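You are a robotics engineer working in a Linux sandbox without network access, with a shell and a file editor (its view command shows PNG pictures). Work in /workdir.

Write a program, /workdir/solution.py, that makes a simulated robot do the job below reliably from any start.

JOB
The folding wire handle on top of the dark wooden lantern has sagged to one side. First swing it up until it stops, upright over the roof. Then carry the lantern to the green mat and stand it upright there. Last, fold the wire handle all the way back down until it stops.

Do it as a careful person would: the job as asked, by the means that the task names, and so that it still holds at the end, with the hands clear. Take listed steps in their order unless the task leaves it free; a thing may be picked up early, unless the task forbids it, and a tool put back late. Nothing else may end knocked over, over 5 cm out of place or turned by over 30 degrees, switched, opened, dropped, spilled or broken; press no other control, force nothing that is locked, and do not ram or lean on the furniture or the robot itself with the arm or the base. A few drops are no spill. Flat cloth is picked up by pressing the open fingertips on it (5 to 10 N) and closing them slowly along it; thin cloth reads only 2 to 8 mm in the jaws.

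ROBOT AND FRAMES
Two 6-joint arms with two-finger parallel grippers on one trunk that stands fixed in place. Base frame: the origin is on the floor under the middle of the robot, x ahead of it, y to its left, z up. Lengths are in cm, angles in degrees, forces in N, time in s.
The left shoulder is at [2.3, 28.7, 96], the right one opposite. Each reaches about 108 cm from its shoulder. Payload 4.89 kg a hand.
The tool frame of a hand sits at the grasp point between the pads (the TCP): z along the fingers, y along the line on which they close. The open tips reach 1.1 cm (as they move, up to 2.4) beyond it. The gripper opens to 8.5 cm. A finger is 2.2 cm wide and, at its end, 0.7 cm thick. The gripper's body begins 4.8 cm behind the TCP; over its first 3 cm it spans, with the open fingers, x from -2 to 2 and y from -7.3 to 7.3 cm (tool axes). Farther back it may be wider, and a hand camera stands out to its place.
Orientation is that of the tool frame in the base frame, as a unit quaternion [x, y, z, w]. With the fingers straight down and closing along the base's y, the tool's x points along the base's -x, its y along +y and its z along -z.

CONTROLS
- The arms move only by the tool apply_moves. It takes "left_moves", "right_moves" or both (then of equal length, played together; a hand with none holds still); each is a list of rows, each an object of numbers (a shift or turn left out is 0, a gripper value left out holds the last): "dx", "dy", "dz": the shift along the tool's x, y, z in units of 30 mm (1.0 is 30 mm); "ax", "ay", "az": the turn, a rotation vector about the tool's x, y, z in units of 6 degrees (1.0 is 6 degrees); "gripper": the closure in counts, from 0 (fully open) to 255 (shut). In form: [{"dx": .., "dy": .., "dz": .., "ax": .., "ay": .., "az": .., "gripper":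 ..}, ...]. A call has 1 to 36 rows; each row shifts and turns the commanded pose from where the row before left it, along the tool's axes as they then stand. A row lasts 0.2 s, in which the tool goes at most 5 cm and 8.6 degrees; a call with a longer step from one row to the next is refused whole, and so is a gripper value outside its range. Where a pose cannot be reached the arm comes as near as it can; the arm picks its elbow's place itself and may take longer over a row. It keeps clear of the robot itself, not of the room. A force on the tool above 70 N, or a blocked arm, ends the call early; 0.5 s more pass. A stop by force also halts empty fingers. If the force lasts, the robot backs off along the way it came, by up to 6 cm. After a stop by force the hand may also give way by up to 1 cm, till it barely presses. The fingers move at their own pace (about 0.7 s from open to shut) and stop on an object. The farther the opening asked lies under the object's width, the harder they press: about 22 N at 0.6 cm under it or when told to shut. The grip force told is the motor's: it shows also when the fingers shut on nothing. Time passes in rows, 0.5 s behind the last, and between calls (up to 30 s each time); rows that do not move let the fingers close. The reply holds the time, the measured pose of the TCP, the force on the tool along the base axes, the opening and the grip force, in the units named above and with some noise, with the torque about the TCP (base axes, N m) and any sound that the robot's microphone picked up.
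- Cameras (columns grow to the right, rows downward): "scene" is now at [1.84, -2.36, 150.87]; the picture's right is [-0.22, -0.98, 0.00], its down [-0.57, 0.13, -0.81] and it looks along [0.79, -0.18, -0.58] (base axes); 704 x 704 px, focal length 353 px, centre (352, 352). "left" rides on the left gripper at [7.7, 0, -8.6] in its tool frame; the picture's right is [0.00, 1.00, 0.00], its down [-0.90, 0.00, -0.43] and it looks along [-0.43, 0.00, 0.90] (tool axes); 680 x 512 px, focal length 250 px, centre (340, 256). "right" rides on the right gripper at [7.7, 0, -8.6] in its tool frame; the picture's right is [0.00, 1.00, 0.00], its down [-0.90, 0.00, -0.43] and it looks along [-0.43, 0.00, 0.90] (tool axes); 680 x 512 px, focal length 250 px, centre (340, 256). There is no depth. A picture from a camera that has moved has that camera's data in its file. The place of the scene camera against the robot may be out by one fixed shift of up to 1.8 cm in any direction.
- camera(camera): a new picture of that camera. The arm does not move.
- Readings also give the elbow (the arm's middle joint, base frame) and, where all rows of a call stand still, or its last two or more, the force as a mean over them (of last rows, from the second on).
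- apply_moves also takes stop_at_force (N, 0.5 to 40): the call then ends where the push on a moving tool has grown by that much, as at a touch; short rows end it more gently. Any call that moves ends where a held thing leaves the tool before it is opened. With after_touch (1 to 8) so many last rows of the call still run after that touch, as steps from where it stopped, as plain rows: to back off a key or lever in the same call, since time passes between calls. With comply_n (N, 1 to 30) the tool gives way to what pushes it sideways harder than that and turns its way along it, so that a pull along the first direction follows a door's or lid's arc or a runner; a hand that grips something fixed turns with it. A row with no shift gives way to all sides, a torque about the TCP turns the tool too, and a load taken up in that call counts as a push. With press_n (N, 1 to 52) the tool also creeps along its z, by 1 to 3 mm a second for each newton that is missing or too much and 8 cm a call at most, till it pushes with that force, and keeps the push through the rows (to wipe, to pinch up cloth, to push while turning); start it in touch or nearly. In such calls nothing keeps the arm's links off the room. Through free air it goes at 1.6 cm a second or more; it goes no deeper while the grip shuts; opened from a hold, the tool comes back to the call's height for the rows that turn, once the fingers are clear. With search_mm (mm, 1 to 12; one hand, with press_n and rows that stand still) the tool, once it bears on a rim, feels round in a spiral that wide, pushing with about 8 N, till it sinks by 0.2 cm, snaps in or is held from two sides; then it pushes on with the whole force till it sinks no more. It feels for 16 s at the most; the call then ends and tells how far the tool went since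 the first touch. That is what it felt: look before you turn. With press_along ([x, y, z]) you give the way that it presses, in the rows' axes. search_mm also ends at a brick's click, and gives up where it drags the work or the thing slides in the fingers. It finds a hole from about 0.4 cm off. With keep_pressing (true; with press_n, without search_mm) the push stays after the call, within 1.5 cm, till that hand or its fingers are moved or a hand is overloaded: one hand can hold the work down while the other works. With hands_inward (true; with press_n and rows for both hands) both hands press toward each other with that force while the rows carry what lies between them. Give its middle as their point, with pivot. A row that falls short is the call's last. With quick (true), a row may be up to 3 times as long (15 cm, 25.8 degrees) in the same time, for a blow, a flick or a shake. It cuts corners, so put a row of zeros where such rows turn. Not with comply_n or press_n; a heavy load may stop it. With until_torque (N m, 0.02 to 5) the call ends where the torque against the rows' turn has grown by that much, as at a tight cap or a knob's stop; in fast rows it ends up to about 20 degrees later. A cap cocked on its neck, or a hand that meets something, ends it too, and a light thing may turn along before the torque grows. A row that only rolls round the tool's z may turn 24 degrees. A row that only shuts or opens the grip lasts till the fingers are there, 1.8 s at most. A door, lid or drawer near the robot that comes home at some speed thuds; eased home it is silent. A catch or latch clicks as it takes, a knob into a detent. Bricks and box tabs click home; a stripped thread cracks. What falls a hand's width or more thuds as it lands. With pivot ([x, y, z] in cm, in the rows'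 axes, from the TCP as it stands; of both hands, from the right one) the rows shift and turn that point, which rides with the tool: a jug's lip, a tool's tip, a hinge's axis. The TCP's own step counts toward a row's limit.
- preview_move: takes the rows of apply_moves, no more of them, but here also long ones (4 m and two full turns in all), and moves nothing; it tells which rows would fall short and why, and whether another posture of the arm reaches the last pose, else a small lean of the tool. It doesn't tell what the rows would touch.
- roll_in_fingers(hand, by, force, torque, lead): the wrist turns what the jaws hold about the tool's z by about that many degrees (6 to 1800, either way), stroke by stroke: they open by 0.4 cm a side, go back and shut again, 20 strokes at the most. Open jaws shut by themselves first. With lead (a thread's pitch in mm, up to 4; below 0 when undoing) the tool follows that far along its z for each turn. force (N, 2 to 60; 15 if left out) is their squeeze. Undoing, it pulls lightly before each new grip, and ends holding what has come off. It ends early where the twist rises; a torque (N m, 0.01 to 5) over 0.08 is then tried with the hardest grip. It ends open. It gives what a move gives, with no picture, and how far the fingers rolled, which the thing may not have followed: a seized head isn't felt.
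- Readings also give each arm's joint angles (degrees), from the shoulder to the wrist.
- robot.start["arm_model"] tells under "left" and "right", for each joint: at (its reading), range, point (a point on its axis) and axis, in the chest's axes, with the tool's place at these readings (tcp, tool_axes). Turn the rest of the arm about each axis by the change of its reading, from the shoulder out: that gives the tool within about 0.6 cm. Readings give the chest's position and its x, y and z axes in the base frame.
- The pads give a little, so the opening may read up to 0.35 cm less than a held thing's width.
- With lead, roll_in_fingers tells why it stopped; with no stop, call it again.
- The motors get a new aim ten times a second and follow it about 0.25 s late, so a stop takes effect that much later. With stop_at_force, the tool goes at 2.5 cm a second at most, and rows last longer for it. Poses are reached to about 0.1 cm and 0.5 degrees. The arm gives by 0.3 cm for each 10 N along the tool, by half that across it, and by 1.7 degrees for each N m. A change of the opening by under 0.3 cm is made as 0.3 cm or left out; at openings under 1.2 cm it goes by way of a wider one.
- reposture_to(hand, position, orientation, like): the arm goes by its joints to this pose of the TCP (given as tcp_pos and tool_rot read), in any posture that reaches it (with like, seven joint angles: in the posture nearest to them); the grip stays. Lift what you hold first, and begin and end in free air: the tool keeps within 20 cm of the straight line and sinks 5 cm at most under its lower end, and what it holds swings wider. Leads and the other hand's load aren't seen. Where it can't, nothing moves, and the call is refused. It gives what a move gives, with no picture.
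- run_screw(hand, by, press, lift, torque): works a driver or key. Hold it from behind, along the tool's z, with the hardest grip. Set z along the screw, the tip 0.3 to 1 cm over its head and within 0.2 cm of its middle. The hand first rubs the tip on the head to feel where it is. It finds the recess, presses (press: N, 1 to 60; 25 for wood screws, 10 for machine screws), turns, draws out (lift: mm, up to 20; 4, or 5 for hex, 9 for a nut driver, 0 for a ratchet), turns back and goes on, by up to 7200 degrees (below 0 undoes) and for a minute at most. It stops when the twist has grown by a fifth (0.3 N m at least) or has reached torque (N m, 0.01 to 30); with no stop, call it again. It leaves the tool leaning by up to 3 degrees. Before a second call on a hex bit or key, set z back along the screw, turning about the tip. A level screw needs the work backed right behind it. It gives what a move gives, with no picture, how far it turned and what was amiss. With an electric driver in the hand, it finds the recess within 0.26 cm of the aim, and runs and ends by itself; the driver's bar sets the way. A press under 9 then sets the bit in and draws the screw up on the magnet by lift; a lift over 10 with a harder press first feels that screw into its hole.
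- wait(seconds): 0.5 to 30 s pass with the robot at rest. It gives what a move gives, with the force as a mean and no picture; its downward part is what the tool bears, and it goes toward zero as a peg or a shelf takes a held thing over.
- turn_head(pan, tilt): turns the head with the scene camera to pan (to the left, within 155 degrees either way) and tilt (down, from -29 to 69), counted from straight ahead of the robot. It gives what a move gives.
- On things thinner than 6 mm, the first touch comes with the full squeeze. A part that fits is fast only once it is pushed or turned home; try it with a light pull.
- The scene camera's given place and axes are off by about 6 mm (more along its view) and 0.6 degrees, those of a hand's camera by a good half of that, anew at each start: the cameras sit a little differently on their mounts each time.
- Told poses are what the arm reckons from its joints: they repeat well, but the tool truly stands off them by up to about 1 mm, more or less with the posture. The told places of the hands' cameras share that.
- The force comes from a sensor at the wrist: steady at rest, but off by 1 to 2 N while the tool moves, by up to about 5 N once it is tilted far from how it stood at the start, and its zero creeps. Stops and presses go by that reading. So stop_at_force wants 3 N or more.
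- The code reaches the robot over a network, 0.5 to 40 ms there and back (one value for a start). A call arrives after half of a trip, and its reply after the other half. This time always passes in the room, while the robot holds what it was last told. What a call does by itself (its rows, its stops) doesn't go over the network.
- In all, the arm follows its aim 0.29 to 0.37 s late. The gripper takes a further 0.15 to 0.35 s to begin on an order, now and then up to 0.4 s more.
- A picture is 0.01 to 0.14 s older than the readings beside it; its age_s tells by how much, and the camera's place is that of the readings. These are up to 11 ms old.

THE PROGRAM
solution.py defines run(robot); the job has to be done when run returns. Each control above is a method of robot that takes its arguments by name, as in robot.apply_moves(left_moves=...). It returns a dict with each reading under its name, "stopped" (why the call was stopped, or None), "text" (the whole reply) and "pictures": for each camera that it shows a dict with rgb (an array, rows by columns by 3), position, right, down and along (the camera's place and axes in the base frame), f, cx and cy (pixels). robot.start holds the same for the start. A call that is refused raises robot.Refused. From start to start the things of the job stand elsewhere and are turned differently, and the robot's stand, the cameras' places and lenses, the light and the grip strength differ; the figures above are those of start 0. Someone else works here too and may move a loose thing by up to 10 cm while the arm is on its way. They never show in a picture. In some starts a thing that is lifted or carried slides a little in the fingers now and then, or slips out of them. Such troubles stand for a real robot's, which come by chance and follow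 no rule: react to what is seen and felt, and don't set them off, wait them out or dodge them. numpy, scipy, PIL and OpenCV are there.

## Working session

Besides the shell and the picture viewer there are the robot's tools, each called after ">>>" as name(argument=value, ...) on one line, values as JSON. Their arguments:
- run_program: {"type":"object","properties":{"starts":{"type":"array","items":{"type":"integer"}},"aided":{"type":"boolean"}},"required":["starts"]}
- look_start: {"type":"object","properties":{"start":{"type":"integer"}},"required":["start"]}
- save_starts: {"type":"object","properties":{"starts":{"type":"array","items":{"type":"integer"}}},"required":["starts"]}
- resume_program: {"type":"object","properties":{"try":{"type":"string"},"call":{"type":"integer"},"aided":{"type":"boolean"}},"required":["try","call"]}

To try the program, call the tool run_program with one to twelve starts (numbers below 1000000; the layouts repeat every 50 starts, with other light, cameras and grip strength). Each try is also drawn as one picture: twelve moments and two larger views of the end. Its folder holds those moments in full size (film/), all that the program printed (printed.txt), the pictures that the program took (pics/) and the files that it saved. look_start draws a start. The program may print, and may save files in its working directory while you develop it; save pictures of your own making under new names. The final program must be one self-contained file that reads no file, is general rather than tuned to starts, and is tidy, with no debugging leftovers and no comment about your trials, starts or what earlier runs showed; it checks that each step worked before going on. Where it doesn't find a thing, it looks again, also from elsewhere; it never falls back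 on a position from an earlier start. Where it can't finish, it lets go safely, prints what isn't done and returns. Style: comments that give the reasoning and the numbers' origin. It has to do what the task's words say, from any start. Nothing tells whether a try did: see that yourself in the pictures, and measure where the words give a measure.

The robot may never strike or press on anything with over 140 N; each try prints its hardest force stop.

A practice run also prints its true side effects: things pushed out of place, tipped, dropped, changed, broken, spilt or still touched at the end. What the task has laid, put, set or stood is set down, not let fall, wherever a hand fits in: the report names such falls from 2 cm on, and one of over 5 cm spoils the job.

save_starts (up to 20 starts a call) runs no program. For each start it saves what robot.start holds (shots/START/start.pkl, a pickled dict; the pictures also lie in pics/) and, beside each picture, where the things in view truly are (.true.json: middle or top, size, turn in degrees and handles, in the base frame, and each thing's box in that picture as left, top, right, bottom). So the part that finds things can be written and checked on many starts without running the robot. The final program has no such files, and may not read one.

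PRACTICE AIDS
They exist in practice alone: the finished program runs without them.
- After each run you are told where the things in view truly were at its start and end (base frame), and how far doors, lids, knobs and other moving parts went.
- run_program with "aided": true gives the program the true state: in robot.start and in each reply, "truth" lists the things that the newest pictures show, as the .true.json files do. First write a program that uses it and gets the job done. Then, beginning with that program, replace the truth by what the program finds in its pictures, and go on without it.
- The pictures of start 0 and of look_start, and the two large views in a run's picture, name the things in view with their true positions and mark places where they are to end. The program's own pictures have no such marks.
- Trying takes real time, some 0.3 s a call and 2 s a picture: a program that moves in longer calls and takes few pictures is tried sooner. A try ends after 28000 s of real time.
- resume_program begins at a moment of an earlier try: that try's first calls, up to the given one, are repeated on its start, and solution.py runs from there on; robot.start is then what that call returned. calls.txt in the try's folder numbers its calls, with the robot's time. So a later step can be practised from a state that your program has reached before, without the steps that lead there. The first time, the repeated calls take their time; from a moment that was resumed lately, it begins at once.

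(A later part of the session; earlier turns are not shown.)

```bash
cd /workdir && python3 summ.py 017; grep -A30 INJECT runs/017_start165/trace.txt | sed 's/mat \[.*//' | cut -c1-200; echo; grep -h fit_lantern runs/017_*/trace.txt | grep -v 'tilt 0\|None' | sed 's/mat \[.*//; s/, dtype=float32//'; grep -n "def true_pose" -A8 util.py; grep -n "def run_pics" -A12 util.py;  grep -n "def all_pics" -A8 util.py
```

```text
017_start150 hSC!bSC#S wire 0.66 body 0.41 track 0.51 mat 0.65 Fmax 7 0.1 -2.6 2.2 -0.6 88.0 
017_start156 hSC#!bSC!b#SC#S wire 0.62 body 0.46 track 0.53 mat 0.67 Fmax 6 -1.5 -4.5 2.3 8.2 2.1 2.3 88.0 
017_start157 hSC#!b?l?lhSC#S wire 0.39 body 0.42 track 0.49 mat 0.72 Fmax 6 -0.1 -2.5 4.8 -1.6 88.0 
017_start159 hSC#!b?lSC#S wire 0.59 body 0.46 track 0.43 mat 0.73 Fmax 6 -0.5 11.6 -0.1 -7.7 88.0 
017_start160 hSC#!bSC#S wire 0.64 body 0.36 track 0.63 mat 0.83 Fmax 7 -0.4 11.9 -0.8 -6.1 88.0 
017_start163 hS!tSC!tC#S!tS wire 0.68 body 0.59 track 0.00 mat 0.80 Fmax 7 -0.1 3.3 88.0 
017_start165 hSC!b?l?lh?l?l?l?lh?l?l?l?lh?l?l?l?l wire 0.74 body 0.66 track 0.63 mat 0.79 Fmax 3 -0.8 -10.2 Stopped: the standing lantern is not to be seen. Not done: stand the lantern on the mat; fold the handle down.

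017_start167 hSC!bSC#S wire 0.48 body 0.40 track 0.51 mat 0.74 Fmax 7 -1.1 -26.6 -2.1 -2.5 88.0 
INJECT drop_edge
123 bear (False, 0.0) | [76.3, -7.4, 93.6] yaw -167 a -10.2 tilt 4 
128 let_go  | [76.3, -7.4, 93.6] yaw -167 a -10.2 tilt 4 
136 fit_lantern (None, array([0.23, 0.42, 0.53], dtype=float32)) | [76.3, -7.4, 93.6] yaw -167 a -10.2 tilt 4 
142 fit_lantern (None, array([0.24, 0.53, 0.51], dtype=float32)) | [76.3, -7.4, 93.6] yaw -167 a -10.2 tilt 4 
149 lantern_places [(0.52, array([76. , -8.6])), (0.46, array([76.8 , -8.95])), (0.34, array([75.95, -7.35])), (0.32, array([75.9, -7.2]))] | [76.3, -7.4, 93.6] yaw -167 a -10.2 tilt 4 
156 fit_lantern (None, array([0.29, 0.4 , 0.53], dtype=float32)) | [76.3, -7.4, 93.6] yaw -167 a -10.2 tilt 4 
163 fit_lantern (None, array([0.27, 0.54, 0.51], dtype=float32)) | [76.3, -7.4, 93.6] yaw -167 a -10.2 tilt 4 
169 fit_lantern (None, array([0.29, 0.41, 0.57], dtype=float32)) | [76.3, -7.4, 93.6] yaw -167 a -10.2 tilt 4 
176 fit_lantern (None, array([0.22, 0.52, 0.54], dtype=float32)) | [76.3, -7.4, 93.6] yaw -167 a -10.2 tilt 4 
183 lantern_places [(0.52, array([75.95, -8.65])), (0.43, array([76.45, -9.05])), (0.38, array([ 68.45, -51.35])), (0.35, array([ 59.75, -37.55]))] | [76.3, -7.4, 93.6] yaw -167 a -10.2 tilt 4 
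191 fit_lantern (None, array([0.29, 0.42, 0.52], dtype=float32)) | [76.3, -7.4, 93.6] yaw -167 a -10.2 tilt 4 
197 fit_lantern (None, array([0.27, 0.54, 0.51], dtype=float32)) | [76.3, -7.4, 93.6] yaw -167 a -10.2 tilt 4 
203 fit_lantern (None, array([0.27, 0.41, 0.55], dtype=float32)) | [76.3, -7.4, 93.6] yaw -167 a -10.2 tilt 4 
210 fit_lantern (None, array([0.24, 0.54, 0.53], dtype=float32)) | [76.3, -7.4, 93.6] yaw -167 a -10.2 tilt 4 
217 lantern_places [(0.51, array([76.15, -8.65])), (0.45, array([76.6 , -9.05])), (0.39, array([68.65, 53.65])), (0.38, array([68.7, 54.1]))] | [76.3, -7.4, 93.6] yaw -167 a -10.2 tilt 4 
225 fit_lantern (None, array([0.31, 0.41, 0.53], dtype=float32)) | [76.3, -7.4, 93.6] yaw -167 a -10.2 tilt 4 
232 fit_lantern (None, array([0.27, 0.54, 0.5 ], dtype=float32)) | [76.3, -7.4, 93.6] yaw -167 a -10.2 tilt 4 
238 fit_lantern (None, array([0.26, 0.41, 0.56], dtype=float32)) | [76.3, -7.4, 93.6] yaw -167 a -10.2 tilt 4 
244 fit_lantern (None, array([0.23, 0.55, 0.5 ], dtype=float32)) | [76.3, -7.4, 93.6] yaw -167 a -10.2 tilt 4 
END 250.3

126 fit_lantern ('[83.18 -5.35 93.45] yaw -78.3 a -5.0', array([0.66, 0.41, 0.48])) | [83.3, -5.3, 93.5] yaw -81 a -2.6 tilt 3 
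155 fit_lantern ('[83.28 -5.45 93.5 ] yaw -77.7 a -1.0', array([0.74, 0.46, 0.53])) | [83.4, -5.4, 93.5] yaw -79 a 2.2 tilt 3 
126 fit_lantern ('[82.66 -5.41 93.55] yaw -117.6 a -6.0', array([0.66, 0.46, 0.49])) | [82.8, -5.5, 93.5] yaw -119 a -4.5 tilt 3 
154 fit_lantern ('[82.61 -5.41 93.6 ] yaw -117.3 a 1.0', array([0.69, 0.49, 0.48])) | [82.8, -5.5, 93.5] yaw -119 a 2.3 tilt 3 
187 fit_lantern ('[83.67 -4.24 93.35] yaw -117.6 a 6.0', array([0.75, 0.47, 0.5 ])) | [83.7, -4.3, 93.5] yaw -118 a 8.2 tilt 2 
215 fit_lantern ('[83.57 -4.24 93.45] yaw -116.7 a 1.0', array([0.71, 0.47, 0.49])) | [83.7, -4.3, 93.5] yaw -118 a 2.1 tilt 2 
150 fit_lantern ('[74.5   0.15 94.15] yaw 40.5 a 6.0', array([0.39, 0.42, 0.45])) | [74.4, 0.9, 93.7] yaw -141 a -2.5 tilt 4 
178 fit_lantern ('[74.65  0.25 94.05] yaw 42.6 a 0.0', array([0.48, 0.43, 0.46])) | [74.5, 1.0, 93.7] yaw -138 a 4.8 tilt 4 
133 fit_lantern ('[78.34  1.38 93.5 ] yaw -37.2 a 9.0', array([0.71, 0.5 , 0.46])) | [78.6, 1.5, 93.5] yaw -37 a 11.6 tilt 2 
169 fit_lantern ('[78.54  1.48 93.55] yaw -34.2 a -3.0', array([0.88, 0.5 , 0.56])) | [78.5, 1.5, 93.5] yaw -35 a -0.1 tilt 2 
116 fit_lantern ('[73.43 12.53 93.45] yaw -0.9 a 14.0', array([0.77, 0.36, 0.54])) | [73.5, 12.6, 93.4] yaw -2 a 11.9 tilt 3 
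148 fit_lantern ('[73.48 12.53 93.45] yaw 1.2 a 0.0', array([0.76, 0.4 , 0.56])) | [73.5, 12.6, 93.4] yaw 0 a -0.8 tilt 3 
122 fit_lantern ('[79.86  9.63 93.6 ] yaw 40.8 a -26.0', array([0.82, 0.48, 0.63])) | [79.8, 9.7, 93.5] yaw 40 a -26.6 tilt 2 
158 fit_lantern ('[80.21  9.58 93.6 ] yaw 40.5 a 0.0', array([0.73, 0.4 , 0.53])) | [80.3, 9.6, 93.5] yaw 40 a -2.1 tilt 2 
32:def true_pose(l):
33-    h=l['truth']['lantern handle']; a=h['axis']
34-    return np.array(h['pivot']), np.degrees(np.arctan2(a[1],a[0]))-90, h['now']
35-def all_pics(pat='runs/00[67]*'):
36-    return [dict(l,run=d) for d in sorted(glob.glob(pat)) for l in run_pics(d)]
25:def run_pics(d):
26-    fs=[f[:-5] for f in sorted(glob.glob(d+'/pics/*.json')) if not os.path.basename(f).startswith('000_')]
27-    log=json.load(open(d+'/log.json')) if os.path.exists(d+'/log.json') else [dict(cam=f.split('_')[-1],tag='') for f in fs]
28-    assert len(fs)==len(log),(d,len(fs),len(log))
29-    for f,l in zip(fs,log): l['file']=f
30-    return log
31-def Rz(a): a=np.radians(a); return np.array([[np.cos(a),-np.sin(a),0],[np.sin(a),np.cos(a),0],[0,0,1]])
32-def true_pose(l):
33-    h=l['truth']['lantern handle']; a=h['axis']
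34-    return np.array(h['pivot']), np.degrees(np.arctan2(a[1],a[0]))-90, h['now']
35-def all_pics(pat='runs/00[67]*'):
36-    return [dict(l,run=d) for d in sorted(glob.glob(pat)) for l in run_pics(d)]
35:def all_pics(pat='runs/00[67]*'):
36-    return [dict(l,run=d) for d in sorted(glob.glob(pat)) for l in run_pics(d)]
```

```bash
cd /workdir && ls && cat build.sh && wc -l src/* && cat src/10_head.py src/20_see.py
```

```text
avg.py
build.sh
cal.pkl
cal2.pkl
core.py
dev.py
drag.py
fits.pkl
o1.txt
o2.txt
old
pics
plantest.py
plantest2.py
raw.py
runs
shots
solution.py
src
start0
summ.py
t1.py
t10.py
t11.py
t12.py
t13.py
t14.py
t15.py
t16.py
t17.py
t18.py
t19.py
t2.py
t20.py
t21.py
t3.py
t4.py
t5.py
t6.py
t7.py
t8.py
t9.py
util.py
#!/bin/bash
cd /workdir
cat src/10_head.py src/20_see.py src/30_arm.py src/40_plan.py src/50_job.py > core.py
if [ "$1" = final ]; then grep -v '# DEV$' core.py > solution.py; else cat core.py src/90_dev.py > solution.py; fi
python3 -c "import solution"; wc -l solution.py
   67 src/10_head.py
  253 src/20_see.py
  152 src/30_arm.py
  134 src/40_plan.py
  243 src/50_job.py
   43 src/90_dev.py
   36 src/95_inject.py
   12 src/96_resume.py
  940 total
"""Swing the lantern's wire handle up, carry the lantern to the green mat, fold the handle down.

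The lantern and the mat are found by laying their outlines over the edges in the pictures.
The handle is always pinched at the top of its bow. After each action the hand lets go and
looks again, and an action that hasn't worked is repeated from what is then seen.
Lengths are in cm, angles in degrees, forces in N, and places in the base frame.
"""
from copy import copy
from dataclasses import dataclass, replace

import cv2
import numpy as np
from scipy.interpolate import CubicSpline
from scipy.spatial.transform import Rotation

UP = np.array([0.0, 0.0, 1.0])
TABLE_Z = 75.0  # A dining table. The search begins here; the lantern then gives the true height.

# The things' sizes, measured from pictures of them. The lantern's are taken from the middle of
# the handle's hinge, with y along the roof's longer side.
HINGE_HEIGHT = 18.1
BOXES = np.array([[(-6.45, -7.15, -0.9), (6.45, 7.95, -0.65)],  # eaves
                  [(-4.75, -4.75, -17.5), (4.75, 4.75, -0.9)],  # frame
                  [(-6.25, -6.25, -18.1), (6.25, 6.25, -17.5)]])  # foot
CAP_RADIUS, CAP_RIM_Z, CAP_TOP_Z = 2.8, 2.8, 3.1
BODY_YAW = -11.3  # The hinge sits askew on the roof.
HANDLE_LENGTH = 12.27
HALF_BOW = np.array([(5.55, 0), (5.7, 3), (5.7, 6), (5.5, 8), (5.0, 9.6), (3.7, 10.95),
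                     (2, 11.88), (0, HANDLE_LENGTH)])  # (y, z) along the upright wire
FOLDED = 88.0  # from upright to where the handle rests
WEIGHT = 6.4  # the lantern's, by the wrist sensor
MAT_SIZE = np.array([29.0, 21.5, 0.6])


class GiveUp(Exception):
    """The job can't be carried on."""


@dataclass(frozen=True)
class Pose:
    """Where a level thing is: the middle of the mat's top, or of the lantern's hinge.

    The hinge runs along the pose's y; angle is the handle's, from upright towards x.
    """
    pos: np.ndarray
    yaw: float
    angle: float = 0.0

    @property
    def axes(self):
        return turn('z', self.yaw)


def unit(v):
    return v / np.linalg.norm(v, axis=-1, keepdims=True)


def turn(axis, degrees):
    """Rotation matrices about the axis 'x', 'y' or 'z', one for each angle."""
    angles = np.asarray(degrees, float)
    matrices = Rotation.from_euler(axis, angles.reshape(-1, 1), degrees=True).as_matrix()
    return matrices.reshape(angles.shape + (3, 3))


def grid(*values):
    """Every combination of the values, one to a row."""
    return np.stack(np.meshgrid(*values, indexing='ij'), -1).reshape(-1, len(values))


# ------------------------------------------------------------------------------------ shapes
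# A shape takes a pose and a camera's place. It gives points on the lines that the camera
# should see, and the lines' directions there.

def line_points(lines, spacing):
    """Evenly spaced points on the lines (start, end), and the direction at each."""
    points, directions = [], []
    for start, end in np.array(lines, float):
        count = int(np.linalg.norm(end - start) / spacing)
        points += [start + (end - start) * (k + 0.5) / count for k in range(count)]
        directions += [unit(end - start)] * count
    return np.array(points), np.array(directions)


def box_edges(low, high):
    """Rows of (point, direction, one face's normal, the other's) along a box's 12 edges."""
    rows = []
    for along, b, c in (np.roll(np.eye(3), k, 0) for k in range(3)):
        for one, other in ((b, c), (b, -c), (-b, c), (-b, -c)):
            ends = (low + high + (one + other + [-along, along]) * (high - low)) / 2
            rows += [(point, along, one, other) for point in line_points([ends], 1)[0]]
    return np.array(rows)


def bow_points():
    """Points along the upright handle, about 0.8 cm apart."""
    knots = np.vstack([HALF_BOW, HALF_BOW[-2::-1] * (-1, 1)])
    run = np.r_[0, np.cumsum(np.linalg.norm(np.diff(knots, axis=0), axis=1))]
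    return np.insert(CubicSpline(run, knots)(np.linspace(0, run[-1], 41)), 0, 0, axis=1)


BOX_EDGES = np.concatenate([box_edges(*box) for box in BOXES])
RING = turn('z', np.arange(0, 360, 15))
RIM_POINTS, RIM_DIRECTIONS = CAP_RIM_Z * UP + CAP_RADIUS * RING[..., 0], RING[..., 1]
BOW = bow_points()


def body_shape(lantern, eye):
    axes = turn('z', lantern.yaw + BODY_YAW)
    points, directions, one, other = BOX_EDGES.transpose(1, 0, 2)
    sight = (eye - lantern.pos) @ axes - points
    # Dark wood hardly shows against itself, so only the boxes' silhouettes count: edges with
    # one face towards the camera and one away, and no box in the line of sight.
    keep = (sight * one).sum(1) * (sight * other).sum(1) < 0
    points, directions, sight = points[keep], directions[keep], sight[keep]
    crossings = (BOXES[:, :, None] - points) / np.where(abs(sight) < 1e-6, 1e-6, sight)
    enter, leave = crossings.min(1).max(-1), crossings.max(1).min(-1)
    keep = ~(leave > np.maximum(enter, 0) + 1e-4).any(0)
    return (np.vstack([points[keep], RIM_POINTS]) @ axes.T + lantern.pos,
            np.vstack([directions[keep], RIM_DIRECTIONS]) @ axes.T)


def handle_shape(lantern, _eye):
    points = BOW @ (lantern.axes @ turn('y', lantern.angle)).T + lantern.pos
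    return points, unit(np.gradient(points, axis=0))


MAT_CORNERS = np.array([(1, 1, 0), (-1, 1, 0), (-1, -1, 0), (1, -1, 0)]) * MAT_SIZE / 2
MAT_POINTS, MAT_DIRECTIONS = line_points(list(zip(MAT_CORNERS, np.roll(MAT_CORNERS, 1, 0))), 1)


def mat_shape(mat, _eye):
    return MAT_POINTS @ mat.axes.T + mat.pos, MAT_DIRECTIONS @ mat.axes.T


# ------------------------------------------------------------------------------------ seeing

DEGREES_PER_CM = 6.0  # the turn that moves a corner of the roof by 1 cm

# A score is about the share of a shape's lines that lie on an edge. Chance edges in clutter give
# about CLUTTER; the thing itself gives about a half, even with one side lost in shadow.
CLUTTER, FOUND = 0.3, 0.38


class View:
    """A picture with its camera and its edges."""

    def __init__(self, picture):
        self.rgb, self.f = picture['rgb'], picture['f']
        self.eye = np.array(picture['position'], float)
        self.axes = np.array([picture['right'], picture['down'], picture['along']], float).T
        self.centre = np.array([picture['cx'], picture['cy']]) - 0.5
        self.clear = np.ones(self.rgb.shape[:2], np.float32)
        # Gradients of the logarithm don't depend on the light. They are scaled by their
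        # surroundings, so that a faint edge counts nearly as much as a glaring one; the two
        # added constants keep the grain down. Their angles are doubled, so that dark on light
        # and light on dark are alike, and clutter cancels out.
        light = cv2.GaussianBlur(np.log(self.rgb.astype(np.float32) + 15), (0, 0), 0.7)
        gx, gy = (cv2.Sobel(light, -1, *order, scale=1 / 8) for order in ((1, 0), (0, 1)))
        xx, yy, xy = (gx * gx).mean(2), (gy * gy).mean(2), (gx * gy).mean(2)
        around = np.sqrt(cv2.GaussianBlur(xx + yy, (0, 0), 2.5)) + 0.02
        self.edges = np.dstack([xx - yy, 2 * xy]) / (np.sqrt(xx + yy + 1e-9) * around)[..., None]
        self.blurred = {}

    def pixels(self, points):
        local = (points - self.eye) @ self.axes
        depth = np.maximum(local[..., 2:], 1)
        return (self.centre + self.f * local[..., :2] / depth).astype(np.float32)

    def sample(self, image, points):
        return cv2.remap(image, self.pixels(points), None, cv2.INTER_LINEAR)

    def only(self, mask):
        """This view with no edges outside the mask."""
        view = copy(self)
        view.edges, view.blurred = self.edges * mask[..., None], {}
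        return view

    def hidden_by(self, points):
        """This view without the part that a thing with these corners hides."""
        hull = cv2.convexHull(self.pixels(points).astype(np.int32))
        clear = cv2.fillConvexPoly(self.clear.copy(), hull, 0)
        view = self.only(clear)
        view.clear = clear
        return view

    def match(self, points, directions, shifts, slack):
        """For each shift of the lines, how well edges run along them within slack: up to 1."""
        blur = max(1.0, round(2 * slack * self.f / np.linalg.norm(points.mean(0) - self.eye)) / 2)
        if blur not in self.blurred:
            gain = np.float32(np.hypot(blur, 1.2) / 1.56)  # keeps the peak of a 1.2 px edge
            self.blurred[blur] = np.dstack([gain * cv2.GaussianBlur(self.edges, (0, 0), blur),
                                            self.clear])
        du, dv = (self.pixels(points + 0.1 * directions) - self.pixels(points)).T
        length = np.hypot(du, dv) + 1e-6
        wanted = np.stack([dv * dv - du * du, -2 * du * dv, 0 * du], -1) / length[:, None]
        found = self.sample(self.blurred[blur], points + shifts[:, None])
        # Up to half of the lines may be out of sight without loss.
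        seen = np.maximum(found[..., 2] @ length, 0.5 * length.sum())
        return found.reshape(len(shifts), -1) @ wanted.ravel() / seen


def best_of(fits):
    return max(fits, key=lambda fit: fit[0])


def best_shift(views, shape, pose, shifts, slack):
    """The score and the pose after that one of the shifts which suits the views best."""
    scores = np.mean([view.match(*shape(pose, view.eye), shifts, slack) for view in views], 0)
    return scores.max(), replace(pose, pos=pose.pos + shifts[scores.argmax()])


def polish(views, shape, pose, free_height=False):
    """The score and the pose of the best fit within about 3 cm and 7 degrees of pose.

    The height stays as it is or, if free, within 0.6 cm of it.
    """
    stages = (0.35, 8, False), (0.15, 3, free_height), (0.05, 3, free_height)
    for step, count, with_height in stages:  # Each stage spans one step of the one before.
        steps = step * np.arange(-count, count + 1)
        shifts = grid(steps, steps, steps if with_height else [0])
        yaws = pose.yaw + DEGREES_PER_CM * step * np.arange(-2, 3)
        score, pose = best_of(best_shift(views, shape, replace(pose, yaw=yaw), shifts, step / 2)
                              for yaw in yaws)
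    return score, pose


def polish_lantern(views, lantern):
    """As polish, within 3 cm of the height.

    At a wrong height two or three sides of the roof still fit, and only the finest stage tells
    that from the whole roof; so each height is taken through to the end.
    """
    return best_of(polish(views, body_shape, replace(lantern, pos=lantern.pos + rise * UP), True)
                   for rise in np.arange(-3, 3.1, 0.5))


def search(views, shape, middles, step, count):
    """Rough poses that differ from each other, from the 12 cm squares round the middles.

    Both things look nearly the same after half a turn, so half a turn is searched.
    """
    steps = np.arange(-6 + step / 2, 6, step)
    shifts = grid(steps, steps, [0])
    fits = [best_shift(views, shape, Pose(middle, yaw), shifts, step / 2)
            for middle in middles for yaw in np.arange(0, 180, DEGREES_PER_CM * step)]
    poses = []
    for _, pose in sorted(fits, key=lambda fit: -fit[0]):
        if len(poses) < count and all(np.linalg.norm(pose.pos - other.pos) > 3
                                      or 20 < abs(pose.yaw - other.yaw) < 160 for other in poses):
            poses.append(pose)
    return poses


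NEARBY = grid((-12, 0, 12), (-12, 0, 12), [0])  # covers a rough place and a move of 10 cm


def fit_lantern(views, near):
    """The lantern with its handle's angle; None unless all the close views agree on it."""
    _, lantern = best_of(
        polish(views, body_shape, replace(rough, yaw=rough.yaw + half_turn), free_height=True)
        for rough in search(views, body_shape, near + NEARBY, 1, 3) for half_turn in (0, 180))
    _, lantern = polish_lantern(views, lantern)

    def scores(shape, pose):
        # A camera's turn on its mount (0.35 degrees) leaves each view 0.1 cm off the mean.
        play = grid(*[(-0.1, 0, 0.1)] * 3)
        return [best_shift([view], shape, pose, play, 0.05)[0] for view in views]

    handles = [replace(lantern, angle=angle) for angle in np.arange(-FOLDED, FOLDED + 1)]
    score, lantern = best_of((np.mean(scores(handle_shape, pose)), pose) for pose in handles)
    fit_lantern.info = score, *scores(body_shape, lantern)  # DEV
    # With its foot on the mat's edge the lantern leans by 3 degrees, and the body fits less well.
    return lantern if score > FOUND and min(scores(body_shape, lantern)) > CLUTTER else None


def track_lantern(view, expected):
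    """The lantern's pose near the expected one, in a view from just above it; or None."""
    score, lantern = polish_lantern([view], expected)
    track_lantern.info = score, lantern  # DEV
    return lantern if score > FOUND else None


def lantern_places(view, height):
    """The lantern's two likeliest places in a far view, of all that the arms reach."""
    middles = grid(np.arange(60, 109, 12), np.arange(-48, 49, 12), [height])
    fits = [polish([view], body_shape, rough)
            for rough in search([view], body_shape, middles, 1, 8)]
    lantern_places.info = sorted(fits, key=lambda fit: -fit[0])  # DEV
    return [pose.pos for _, pose in sorted(fits, key=lambda fit: -fit[0])[:2]]


def green_mask(view):
    """Wood has less green than red and the mat a third more: room enough for a colour cast."""
    red, green, blue = cv2.split(cv2.blur(view.rgb, (3, 3)))
    return (green > 1.1 * np.maximum(red, blue) + 4).astype(np.uint8)


def mat_places(view, height):
    """The middles of the green patches on the table that cover a tenth of the mat or more."""
    xs, ys = np.arange(50, 115), np.arange(-65, 66)
    table = grid(xs, ys, [height]).reshape(len(xs), len(ys), 3)
    count, labels = cv2.connectedComponents(view.sample(green_mask(view), table))
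    patches = [table[labels == label] for label in range(1, count)]
    return [patch.mean(0) for patch in patches if len(patch) > MAT_SIZE[0] * MAT_SIZE[1] / 10]


def fit_mat(views, height, lantern):
    """The mat, of which the lantern may hide a part; None if the views don't show it."""
    corners = np.vstack([grid(*(box + [[-0.5], [0.5]]).T) for box in BOXES])
    corners = corners @ turn('z', lantern.yaw + BODY_YAW).T + lantern.pos
    views = [view.hidden_by(corners).only(cv2.dilate(green_mask(view), np.ones((9, 9))))
             for view in views if mat_places(view, height)]
    if not views:
        return None
    middles = [place + shift for view in views for place in mat_places(view, height)
               for shift in grid((-6, 6), (-6, 6), [0])]
    score, mat = best_of(polish(views, mat_shape, rough)
                         for rough in search(views, mat_shape, middles, 0.75, 3))
    fit_mat.info = score, 1, 1, 0  # DEV
    return mat if score > FOUND else None
```

```bash
cd /workdir && cat src/30_arm.py src/40_plan.py
```

```text
# ---------------------------------------------------------------------------------- the arms

OPEN, AJAR, SHUT = 0, 165, 255  # Ajar is 3 cm, so a finger fits between the eaves and the bow.
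HAND_CAMERA = np.array([7.7, 0, -8.6])

# A hand camera sits up to 1 cm off its told place. The open fingers, whose place is known, show
# by how much. This is one finger's silhouette from that camera, in the tool frame.
FINGER = np.array([(1.0, 5.05, -2.4), (1.0, 5.0, 1.1), (1.0, 4.25, 1.1), (-1.1, 4.25, 1.15),
                   (-1.1, 4.3, -2.4)])
FINGER_POINTS, FINGER_DIRECTIONS = line_points(
    [line for finger in (FINGER, FINGER * (1, -1, 1)) for line in zip(finger, finger[1:])], 0.2)
MOUNT_ERRORS = grid(np.arange(-12, 13), np.arange(-12, 13), np.arange(-20, 21)) / 10


class Arm:
    """One arm: its geometry (from the robot's arm model), readings, camera and moves."""

    def __init__(self, robot, side):
        self.robot, self.side, self.reply = robot, side, robot.start
        model = robot.start['arm_model'][side]
        points, axes, tcp = (np.array(model[key]) for key in ('point', 'axis', 'tcp'))
        # The first joint turns the upright plane in which the next three bend the arm. The wrist
        # stands a step to the side of that plane, at the end of a short link across the hand.
        across = axes[1]
        wrist = points[5] + axes[5] * ((tcp - points[5]) @ axes[5])
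        self.shoulder = points[0] + robot.start['chest position']
        limbs = points[[3, 4]] - points[[1, 3]]
        self.length = np.linalg.norm(np.cross(limbs, across), axis=1).sum()
        self.side_step = (wrist - points[0]) @ across
        self.wrist_link = abs((wrist - points[4]) @ axes[5])
        self.hand_link = np.linalg.norm(tcp - wrist)
        self.empty_force = np.zeros(3)
        self.mount_scores = -0.01 * (MOUNT_ERRORS ** 2).sum(1)  # Small errors win a tie.
        self.view_of(robot.start)

    def read(self, name):
        return self.reply[f'{self.side}_{name}']

    @property
    def pos(self):
        return np.array(self.read('tcp_pos'))

    @property
    def rot(self):
        return Rotation.from_quat(self.read('tool_rot')).as_matrix()

    def holds_wire(self):
        """The curved wire reads 0.3 to 0.7 cm in the jaws, and nothing reads 0."""
        return 0.12 < self.read('grip_width') < 1.0

    def feel(self):
        """The force of what the hand holds. The sensor is steady only at rest."""
        rested = self.follow([], self.rot, rest=3)
        return np.array(self.read('mean force' if rested else 'contact_force')) - self.empty_force

    def bears_lantern(self):
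        """Under a third of its weight, the rest of it is on the table."""
        return self.holds_wire() and -self.feel()[2] > WEIGHT / 3

    def view_of(self, reply):
        """The hand camera's view in a reply: from its true place, and without the hand in it."""
        view, rot, half = View(reply['pictures'][self.side]), self.rot, self.read('grip_width') / 2
        if half > 4.2:
            self.mount_scores += view.match(self.pos + FINGER_POINTS @ rot.T,
                                            FINGER_DIRECTIONS @ rot.T, MOUNT_ERRORS @ rot.T, 0.07)
        view.eye -= rot @ MOUNT_ERRORS[self.mount_scores.argmax()]
        side = np.array([(1.5, half + 1.1, 2.6), (2.2, half + 4, -3), (2.2, 8, -6), (-2, 8, -8)])
        return view.hidden_by(self.pos + np.vstack([side, side * (1, -1, 1)]) @ rot.T)

    def look(self):
        return self.view_of(self.robot.camera(camera=self.side))

    def wrist(self, pos, along):
        """The forearm's end (from the shoulder), the link's direction and the plane's normal."""
        centre = pos - self.hand_link * along - self.shoulder
        radius = np.hypot(centre[..., 0], centre[..., 1])
        heading = np.arctan2(centre[..., 1], centre[..., 0]) - np.arcsin(self.side_step / radius)
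        across = np.stack([-np.sin(heading), np.cos(heading), 0 * heading], -1)
        link = unit(np.cross(along, across))
        return centre - self.wrist_link * link - self.side_step * across, link, across

    def roll(self, pos, rot):
        """The last joint's angle at these tool poses."""
        link = self.wrist(pos, rot[..., 2])[1]
        return np.degrees(np.arctan2((rot[..., 1] * link).sum(-1), -(rot[..., 0] * link).sum(-1)))

    def orientation(self, pos, along, roll):
        """The tool's axes with the fingers along a direction and the last joint at roll."""
        x = -self.wrist(pos, along)[1]
        return np.stack([x, np.cross(along, x), along], -1) @ turn('z', roll)

    def spare_reach(self, pos, rot):
        """How much farther the arm could stretch at these tool poses; -inf at awkward ones.

        Awkward is within 30 degrees of the wrist's dead point, near the end of the last joint's
        range (170 degrees), or with the elbow folded tight.
        """
        end, _, across = self.wrist(pos, rot[..., 2])
        stretch = np.linalg.norm(end, axis=-1)
        easy = (abs((rot[..., 2] * across).sum(-1)) < 0.87) & (abs(self.roll(pos, rot)) < 165)
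        return np.where(easy & (stretch > 30), self.length - stretch, -np.inf)

    def follow(self, positions, rotations, grip=None, rest=1, **options):
        """Go through the tool poses, a row each, and rest some rows. Tells if it got there."""
        rows, pos, rot = [], self.pos, self.rot
        for to_pos, to_rot in zip(positions, np.broadcast_to(rotations, (len(positions), 3, 3))):
            shift = rot.T @ (to_pos - pos) / 3  # Rows count in 3 cm and 6 degrees.
            spin = Rotation.from_matrix(rot.T @ to_rot).as_rotvec(degrees=True) / 6
            values = np.r_[shift, spin].tolist()
            rows.append(dict(zip(('dx', 'dy', 'dz', 'ax', 'ay', 'az'), values)))
            pos, rot = to_pos, to_rot
        rows += [{'dx': 0.0} for _ in range(rest)]
        if grip is not None:
            rows[0]['gripper'] = grip
        for first in range(0, len(rows), 36):
            moves = {f'{self.side}_moves': rows[first:first + 36]}
            self.reply = self.robot.apply_moves(**moves, **options)
            if self.reply['stopped']:
                return False
        return np.linalg.norm(self.pos - pos) < 0.8  # twice what the arm gives under its loads

    def shift_to(self, pos, step, **options):
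        """Go straight to pos without turning, by no more than step in a row."""
        count = int(np.linalg.norm(pos - self.pos) / step) + 1
        return self.follow(np.linspace(self.pos, pos, count + 1)[1:], self.rot, **options)

    def travel(self, pos, rot, grip=None):
        """Go straight to a pose through free air, rolling the way that the last joint allows."""
        positions = np.linspace(self.pos, pos, 1001)
        along = unit(np.linspace(self.rot[:, 2], rot[:, 2], 1001))
        rolls = np.linspace(self.roll(self.pos, self.rot), self.roll(pos, rot), 1001)
        rotations = self.orientation(positions, along, rolls)
        spins = Rotation.from_matrix(rotations[:-1].transpose(0, 2, 1) @ rotations[1:]).magnitude()
        # 3.5 cm and 7 degrees a row keep under the limits of 5 cm and 8.6 degrees.
        rows = max(np.linalg.norm(pos - self.pos) / 3.5, 1000 * np.degrees(spins.max()) / 7)
        chosen = np.linspace(0, 1000, int(rows) + 2).round().astype(int)[1:]
        return self.follow(positions[chosen], rotations[chosen], grip)

    def set_grip(self, grip):
        self.follow([], self.rot, grip, rest=5)  # The fingers begin up to 0.75 s late.

    def park(self):
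        """Wait high before the shoulder, out of the other arm's way.

        The hand points 30 degrees forward and 17 inward, so its camera covers the other's work.
        """
        pos = self.shoulder + (46, 0, 28)
        along = unit(np.array([0.5, -0.3 * np.sign(pos[1]), -0.87]))
        if np.linalg.norm(self.pos - pos) > 1:
            self.travel(pos, self.orientation(pos, along, 0), OPEN)


# ---------------------------------------------------------------------------------- planning

# Spheres (x, y, z, radius) in the tool frame that cover the fingers ajar, the hand and its camera.
KNUCKLES = ((1.85, 1.9, 0.55), (2.4, -1, 0.9), (4, -2.7, 0.9), (5, -4.9, 0.9), (5.9, -7, 0.9),
            (4, -8, 1.3))
HAND = np.array(
    [(x, side * y, z, radius) for side in (-1, 1) for x in (-0.7, 0.7) for y, z, radius in KNUCKLES]
    + [(0, 0, -7.5, 3.2), (0, 0, -11, 4.2), (0, 0, -14, 4.2), (0, 0, -18, 4.5), (0, 0, -24, 6),
       (7.7, 0, -9.5, 2.8), (5, 0, -11, 2)])
BACK_OFF = 7.0  # The hand comes and goes straight along its fingers for this far.

# How far the TCP goes past the wire. The shut pads run from 1.3 cm behind it to 2.4 beyond:
# a swing takes the wire in their middle, a carry deeper, to leave it room to slide.
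SWING_DEPTH, CARRY_DEPTH = -0.5, 0.3

# The grips to choose from. The fingers lean about the hinge's direction and skew across it,
# which the far places need, and the camera is on either side.
LEANS = np.arange(-60, 61, 5.0)
GRIPS = np.meshgrid(LEANS, np.arange(-60, 61, 5.0), (0.0, 180.0), indexing='ij')

LIFT = 1.9  # over the mat: clear of it when hanging askew, yet only a short way to fall
STRIDE = 4.0  # between looks at the load; a foot that caught would tilt it 8 degrees at most


def grip_pose(lantern, angle, lean, skew, flip, depth):
    """The tool's poses with the top of the bow between the pads, for the handle at angle."""
    down = np.array([[0.0, 1, 0], [1, 0, 0], [0, 0, -1]])
    rot = lantern.axes @ turn('y', lean) @ turn('x', skew) @ down @ turn('z', flip)
    top = lantern.pos + HANDLE_LENGTH * (lantern.axes @ turn('y', angle))[..., 2]
    return top + depth * rot[..., 2], rot


def clearance(lantern, angle, pos, rot):
    """The hand's least distance from the roof, the cap, the handle's legs and the tableware."""
    centres = pos[..., None, :] + HAND[:, :3] @ np.swapaxes(rot, -1, -2)
    centres = (centres - lantern.pos) @ lantern.axes
    x, y, z = np.moveaxis(centres @ turn('z', BODY_YAW), -1, 0)
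    beyond = np.stack([abs(x), abs(y), z], -1) - BOXES[0, 1] - 0.25
    roof = np.linalg.norm(np.maximum(beyond, 0), axis=-1)
    cap = np.hypot(np.maximum(np.hypot(x, y) - CAP_RADIUS, 0), np.maximum(z - CAP_TOP_Z, 0))
    wire = BOW[abs(BOW[:, 1]) > 2.5] @ turn('y', angle).T
    legs = np.linalg.norm(centres[..., None, :] - wire, axis=-1).min(-1)
    legs[..., HAND[:, 2] > -2] = np.inf  # The pads belong there.
    tableware = z + HINGE_HEIGHT - 13  # Jars and glasses are up to 13 cm tall.
    return (np.min([roof, cap, legs, tableware], 0) - HAND[:, 3]).min(-1)


def grip_costs(arm, lantern, angle, depth, with_approach):
    """How poor each of the GRIPS is; infinite with under 0.7 cm of reach or of room to spare.

    The best is upright, in the middle of the last joint's range, and has 5 cm of reach and
    2.5 cm of room left. Each term is 1 at what is just about tolerable.
    """
    pos, rot = grip_pose(lantern, angle, *GRIPS, depth)
    backs = (0, 2.5, BACK_OFF) if with_approach else (0,)
    stations = [pos - back * rot[..., 2] for back in backs]
    reach = np.min([arm.spare_reach(station, rot) for station in stations], 0)
    room = np.min([clearance(lantern, angle, station, rot) for station in stations], 0)
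    costs = ((GRIPS[0] / 50) ** 2 + (GRIPS[1] / 40) ** 2 + (arm.roll(pos, rot) / 150) ** 2
             + np.clip((5 - reach) / 2.5, 0, 9) ** 2 + np.maximum(2.5 - room, 0) ** 2)
    return np.where((reach > 0.7) & (room > 0.7), costs, np.inf)


def plan_swing(arms, lantern, goal):
    """The arm and the tool's poses that guide the handle to the angle goal.

    The round wire turns between the pads, so the lean at either end is free to choose.
    """
    angles, index = np.linspace(lantern.angle, goal, 5), np.arange(len(LEANS))
    ways = np.linspace(index[:, None], index[None, :], len(angles)).round().astype(int)
    turn_in_pads = goal - lantern.angle - (LEANS[None, :] - LEANS[:, None])
    costs = np.mean([[grip_costs(arm, lantern, angle, SWING_DEPTH, angle in (angles[0], goal))[way]
                      for angle, way in zip(angles, ways)] for arm in arms], 1)
    costs += (turn_in_pads[..., None, None] / 120) ** 2
    if np.isinf(costs.min()):
        raise GiveUp('neither hand reaches the handle')
    arm, first, last, j, k = np.unravel_index(costs.argmin(), costs.shape)
    plan_swing.info = (arms[arm].side, LEANS[first], LEANS[last], GRIPS[1][0, j, k], GRIPS[2][0, j, k], costs.min())  # DEV
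    count = int(abs(goal - lantern.angle) / 4) + 3
    return arms[arm], *grip_pose(lantern, np.linspace(lantern.angle, goal, count),
                                 np.linspace(LEANS[first], LEANS[last], count),
                                 GRIPS[1][0, j, k], GRIPS[2][0, j, k], SWING_DEPTH)


def strides(corners):
    """Points along the corners' path, no more than a stride apart, without its start."""
    return [point for start, end in zip(corners, corners[1:]) for point in
            np.linspace(start, end, int(np.ceil(np.linalg.norm(end - start) / STRIDE)) + 1)[1:]]


def plan_carry(arms, lantern, mat):
    """The arm, its grip's pose, and the hinge's way through the air to the mat.

    Where no arm reaches all of it with a fair grip, the way ends in front of the robot's middle,
    for the other arm to go on from. It draws in first, since the table is laid farther back.
    """
    above_mat = mat.pos + (HINGE_HEIGHT + LIFT) * UP
    lifted = np.r_[lantern.pos[:2], above_mat[2]]
    ends = [(above_mat, 0)]
    if np.linalg.norm(lifted - above_mat) > abs(above_mat[1]) + STRIDE:
        ends.append((above_mat * (1, 0, 1), 1.5))  # A second pick-up outweighs one poor term.
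    plans = []
    for end, extra in ends:
        inward = max(lifted[0] - end[0], 0)
        bend = lifted + (-inward, np.clip(end[1] - lifted[1], -inward, inward), 0)
        for arm in arms:
            costs = np.max([grip_costs(arm, replace(lantern, pos=pos), 0, CARRY_DEPTH, True)
                            for pos in (lantern.pos, lifted, bend, end)], 0)
            grip = [values.flat[costs.argmin()] for values in GRIPS]
            plans.append((costs.min() + extra, arm, grip, [lifted, bend, end]))
    cost, arm, grip, corners = min(plans, key=lambda plan: plan[0])
    if np.isinf(cost):
        raise GiveUp('neither hand can carry the lantern from where it stands')
    plan_carry.info = (arm.side, *grip, cost, corners[-1])  # DEV
    return arm, *grip_pose(lantern, lantern.angle, *grip, CARRY_DEPTH), [lifted] + strides(corners)


def plan_view(arm, target, bearing, slope, distance):
    """A tool pose whose camera looks down on target by slope, from bearing off the arm's line.

    Where the arm doesn't reach it, the view is made flatter, straighter and farther; or None.
    """
    out = target - arm.shoulder
    heading = np.degrees(np.arctan2(out[1], out[0]))
    for side, dip, far in np.linspace((bearing, slope, distance), (0, 40, distance + 15), 11):
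        # The camera looks 25 degrees off the fingers; this puts the target 15 more from them.
        rot = turn('z', heading + side) @ turn('y', 100 + dip)
        sight = turn('z', heading + side) @ turn('y', dip)[:, 0]
        pos = target - far * sight - rot @ HAND_CAMERA
        if arm.spare_reach(pos, rot) > 1.5:
            return pos, rot
    return None
```

```bash
cd /workdir && cat src/50_job.py
```

```text
# ----------------------------------------------------------------------------------- the job

# Pairs of close views (bearing, slope, distance). Two sides give depth and never both see the
# bow edge on; all keep the hand some 10 cm above an upright handle.
VIEW_PAIRS = (((25, 45, 36), (-25, 60, 33)), ((-40, 42, 40), (10, 70, 36)))
ANGLE_SLACK = 3.0  # The views may be out by 2 degrees on the handle's angle.
PLACE_SLACK = 3.0  # off the mat's middle; the foot has 4.5 cm to its nearer edges
MAX_SLIDE = 1.3  # half of the pad that lies below the wire in a carry
TOUCH = 4.0  # twice the sensor's error on the move
ATTEMPTS = 8  # for each step: room for a change of hands and several slips


class Job:
    """The job's steps, and what was last seen of the lantern and the mat."""

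    def __init__(self, robot):
        self.robot = robot
        self.arms = [Arm(robot, 'left'), Arm(robot, 'right')]
        self.table_z = TABLE_Z
        self.lantern = self.mat = self.sagged_towards = None
        self.doubted = None  # the lantern's pose that the last approach couldn't confirm

    def other(self, arm):
        return self.arms[1 - self.arms.index(arm)]

    def places(self, last, places_in, height):
        """Where to look for a thing: where it last was, then where the turning head sees it."""
        if last is not None:
            yield np.r_[last.pos[:2], height]
        for pan in (0, 25, -25):
            for arm in self.arms:
                arm.park()
            self.robot.turn_head(pan=pan, tilt=38)  # onto the table, an arm's length ahead
            picture = self.robot.camera(camera='scene')['pictures']['scene']
            yield from places_in(View(picture), height)

    def find(self, name, places, fit):
        """Look closely at one place after another. Gives the thing's pose and the views."""
        for near in places:
            target = np.r_[near[:2], self.table_z + HINGE_HEIGHT]
            arm = self.arms[np.argmin([np.linalg.norm(arm.shoulder - target) for arm in self.arms])]
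            self.other(arm).park()
            for pair in VIEW_PAIRS:
                poses = [plan_view(arm, target, *view) for view in pair]
                views = [arm.look() for pose in poses if pose and arm.travel(*pose, OPEN)]
                found = fit(views, near) if len(views) == len(pair) else None
                if found is not None:
                    return found, views
        raise GiveUp(f'the {name} is not to be seen')

    def observe(self):
        """Find the lantern and the mat anew: either may have been moved."""
        height = self.table_z + HINGE_HEIGHT + MAT_SIZE[2] / 2  # near enough on or off the mat
        places = self.places(self.lantern, lantern_places, height)
        self.lantern, views = self.find('standing lantern', places, fit_lantern)
        if self.mat is None:
            self.table_z = self.lantern.pos[2] - HINGE_HEIGHT
            self.sagged_towards = np.copysign(1, self.lantern.angle) * self.lantern.axes[:, 0]
        mat_z = self.table_z + MAT_SIZE[2]

        def fit(views, _near=None):
            return fit_mat(views, mat_z, self.lantern)

        places = self.places(self.mat, mat_places, mat_z)
        self.mat = fit(views) or self.find('green mat', places, fit)[0]

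    def on_mat(self):
        return np.linalg.norm((self.lantern.pos - self.mat.pos)[:2]) < PLACE_SLACK

    def overhead(self, arm, pos, rot):
        """A place over pos, drawn in till the arm reaches it, from which the hand may travel."""
        pos = np.r_[pos[:2], max(pos[2], self.lantern.pos[2] + HANDLE_LENGTH + BACK_OFF)]
        places = pos + np.arange(25)[:, None] * unit((arm.shoulder - pos) * (1, 1, 0))
        return places[np.argmax([arm.spare_reach(place, rot) > 1 for place in places])]

    def still_there(self, arm):
        """Whether the lantern is where it was seen, by a last look from just above the handle.

        One view misjudges a lantern that leans on the mat's edge, or is lit to the table's
        colour. So it is overruled where two fresh views have shown the same pose once more.
        """
        poses = track_lantern(arm.look(), self.lantern), self.doubted
        # The fingers have 1.3 cm of room on either side of the wire.
        there = any(np.linalg.norm(pose.pos - self.lantern.pos) < 1
                    and abs((pose.yaw - self.lantern.yaw + 90) % 180 - 90) < ANGLE_SLACK
                    for pose in poses if pose is not None)
        self.doubted = None if there else self.lantern
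        return there

    def take_handle(self, arm, pos, rot):
        """Pinch the wire at this tool pose, if the lantern is still there. Tells if it holds."""
        self.other(arm).park()
        before = pos - BACK_OFF * rot[:, 2]
        if not (arm.travel(self.overhead(arm, before, rot), rot, AJAR) and arm.travel(before, rot)):
            return False
        if not self.still_there(arm):
            arm.travel(self.overhead(arm, before, rot), rot)
            return False
        if arm.shift_to(pos, 1, stop_at_force=TOUCH):
            arm.empty_force += arm.feel()  # The sensor's zero depends on how the hand is turned.
            arm.set_grip(SHUT)
        if not arm.holds_wire():
            self.let_go(arm)
        return arm.holds_wire()

    def let_go(self, arm):
        arm.set_grip(AJAR)
        arm.shift_to(arm.pos - BACK_OFF * arm.rot[:, 2], 1)
        arm.travel(self.overhead(arm, arm.pos, arm.rot), arm.rot)

    def swing(self, goal):
        """Guide the handle round its hinge to the angle goal, and let it go."""
        arm, positions, rotations = plan_swing(self.arms, self.lantern, goal)
        if not self.take_handle(arm, positions[0], rotations[0]):
            return
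        outward = unit(positions - self.lantern.pos)
        for here in range(0, len(positions) - 1, 3):
            # A radius that is slightly out drags or lifts the lantern. So every 12 degrees the
            # arc goes on from where the hand is, and gives way to the force along the handle by
            # the arm's own 0.03 cm per N. It keeps half the lantern's weight as a push
            # downward, which holds the foot in its place.
            relief = 0.03 * (arm.feel() - WEIGHT / 2 * UP)
            give = (arm.pos + relief - positions[here]) @ outward[here]
            part = slice(here, here + 4)
            # The hinge takes next to no force; twice the lantern's weight means that it jams.
            moved = arm.follow(positions[part] + give * outward[part], rotations[part],
                               stop_at_force=2 * WEIGHT)
            if not (moved and arm.holds_wire()):
                break
        self.let_go(arm)

    def set_down(self, arm):
        """Lower the lantern until it stands by itself, and let it go."""
        lowest = arm.pos - 3 * LIFT * UP
        if arm.bears_lantern():
            arm.shift_to(lowest, 0.2, stop_at_force=TOUCH)
        # After the touch the arm's spring still bears some weight: 0.2 cm for all of it.
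        while arm.pos[2] > lowest[2] and arm.bears_lantern():
            if not arm.shift_to(arm.pos - 0.15 * UP, 0.2):
                break
        self.let_go(arm)

    def bear(self, arm, way, lantern, length):
        """Take the hanging lantern's hinge through the points of way, looking at it after each.

        Neither the opening nor the weight tells of a wire that slides down the pads, so the
        camera does: length is how far the hinge was from the TCP at first. A small slide is made
        up for. Gives the lantern's pose at the end, or None if it has to be taken anew.
        """
        longest = length + MAX_SLIDE * abs(arm.rot[2, 2])  # Leaning pads leave less room below.
        for point in way:
            # Lifting takes up its weight; any other push means that it has met something.
            limit = 2 * WEIGHT if point[2] - lantern.pos[2] > MAX_SLIDE else TOUCH
            hang = lantern.pos - arm.pos
            moved = (arm.spare_reach(point - hang, arm.rot) > 0
                     and arm.shift_to(point - hang, 0.5, stop_at_force=limit))
            self.lantern = replace(lantern, pos=arm.pos + hang)
            if not (moved and arm.holds_wire()):
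                return None
            lantern = track_lantern(arm.look(), self.lantern)
            if lantern is None and arm.bears_lantern():
                lantern = self.lantern  # Its outline is too faint here, but it still hangs free.
            if lantern is None or np.linalg.norm(lantern.pos - arm.pos) > longest:
                return None
        return lantern

    def carry(self):
        """Carry the lantern by its handle towards the mat, as far as the grip is good."""
        arm, pos, rot, way = plan_carry(self.arms, self.lantern, self.mat)
        if not self.take_handle(arm, pos, rot):
            return
        lantern = track_lantern(arm.look(), self.lantern) or self.lantern
        # Of the two measures the longer counts: one too short would look like a slide at once.
        length = max(np.linalg.norm(pose.pos - arm.pos) for pose in (lantern, self.lantern))
        lantern = self.bear(arm, way, lantern, length)
        if lantern is not None and self.on_mat():
            # The roof hides the mat from this hand, so the other one sees if it is still there.
            mat = fit_mat([self.other(arm).look()], self.mat.pos[2], lantern)
            if mat is not None and np.linalg.norm(mat.pos - self.mat.pos) > PLACE_SLACK / 2:
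                onward = strides([way[-1], way[-1] + mat.pos - self.mat.pos])
                self.bear(arm, onward, lantern, length)
        self.set_down(arm)

    def repeat(self, action, is_done, trouble):
        """Act and look again until the views show that it has worked."""
        for _ in range(ATTEMPTS):
            if is_done():
                return
            action()
            self.observe()
        if not is_done():
            raise GiveUp(trouble)

    def raise_handle(self):
        # Only the hinge's friction stops the handle at the top, so the hand ends the swing there.
        self.repeat(lambda: self.swing(0), lambda: abs(self.lantern.angle) <= ANGLE_SLACK,
                    'the handle did not come upright')

    def move_to_mat(self):
        def action():
            self.raise_handle()  # A slip may have let it sag again.
            self.carry()

        self.repeat(action, self.on_mat, 'the lantern did not get to the mat')

    def fold_handle(self):
        def side():
            return np.copysign(1, self.sagged_towards @ self.lantern.axes[:, 0])

        def action():
            self.move_to_mat()  # Someone may have pushed it off again.
            # The handle sinks the last degree by itself; pressing on would tip the lantern.
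            self.swing(side() * (FOLDED - 1))

        self.repeat(action,
                    lambda: self.on_mat() and side() * self.lantern.angle >= FOLDED - ANGLE_SLACK,
                    'the handle did not go all the way down')

    def clear_hands(self):
        for arm in self.arms:
            if arm.holds_wire():
                self.set_down(arm)
            arm.park()


def run(robot):
    job = Job(robot)
    steps = [(job.observe, 'find the lantern and the mat'),
             (job.raise_handle, 'swing the handle up'),
             (job.move_to_mat, 'stand the lantern on the mat'),
             (job.fold_handle, 'fold the handle down')]
    try:
        while steps:
            steps[0][0]()
            del steps[0]
    except (GiveUp, robot.Refused) as trouble:
        print(f'Stopped: {trouble}. Not done: {"; ".join(name for _, name in steps)}.')
    try:
        job.clear_hands()
    except robot.Refused as trouble:
        print(f'The hands could not be drawn back: {trouble}.')
```

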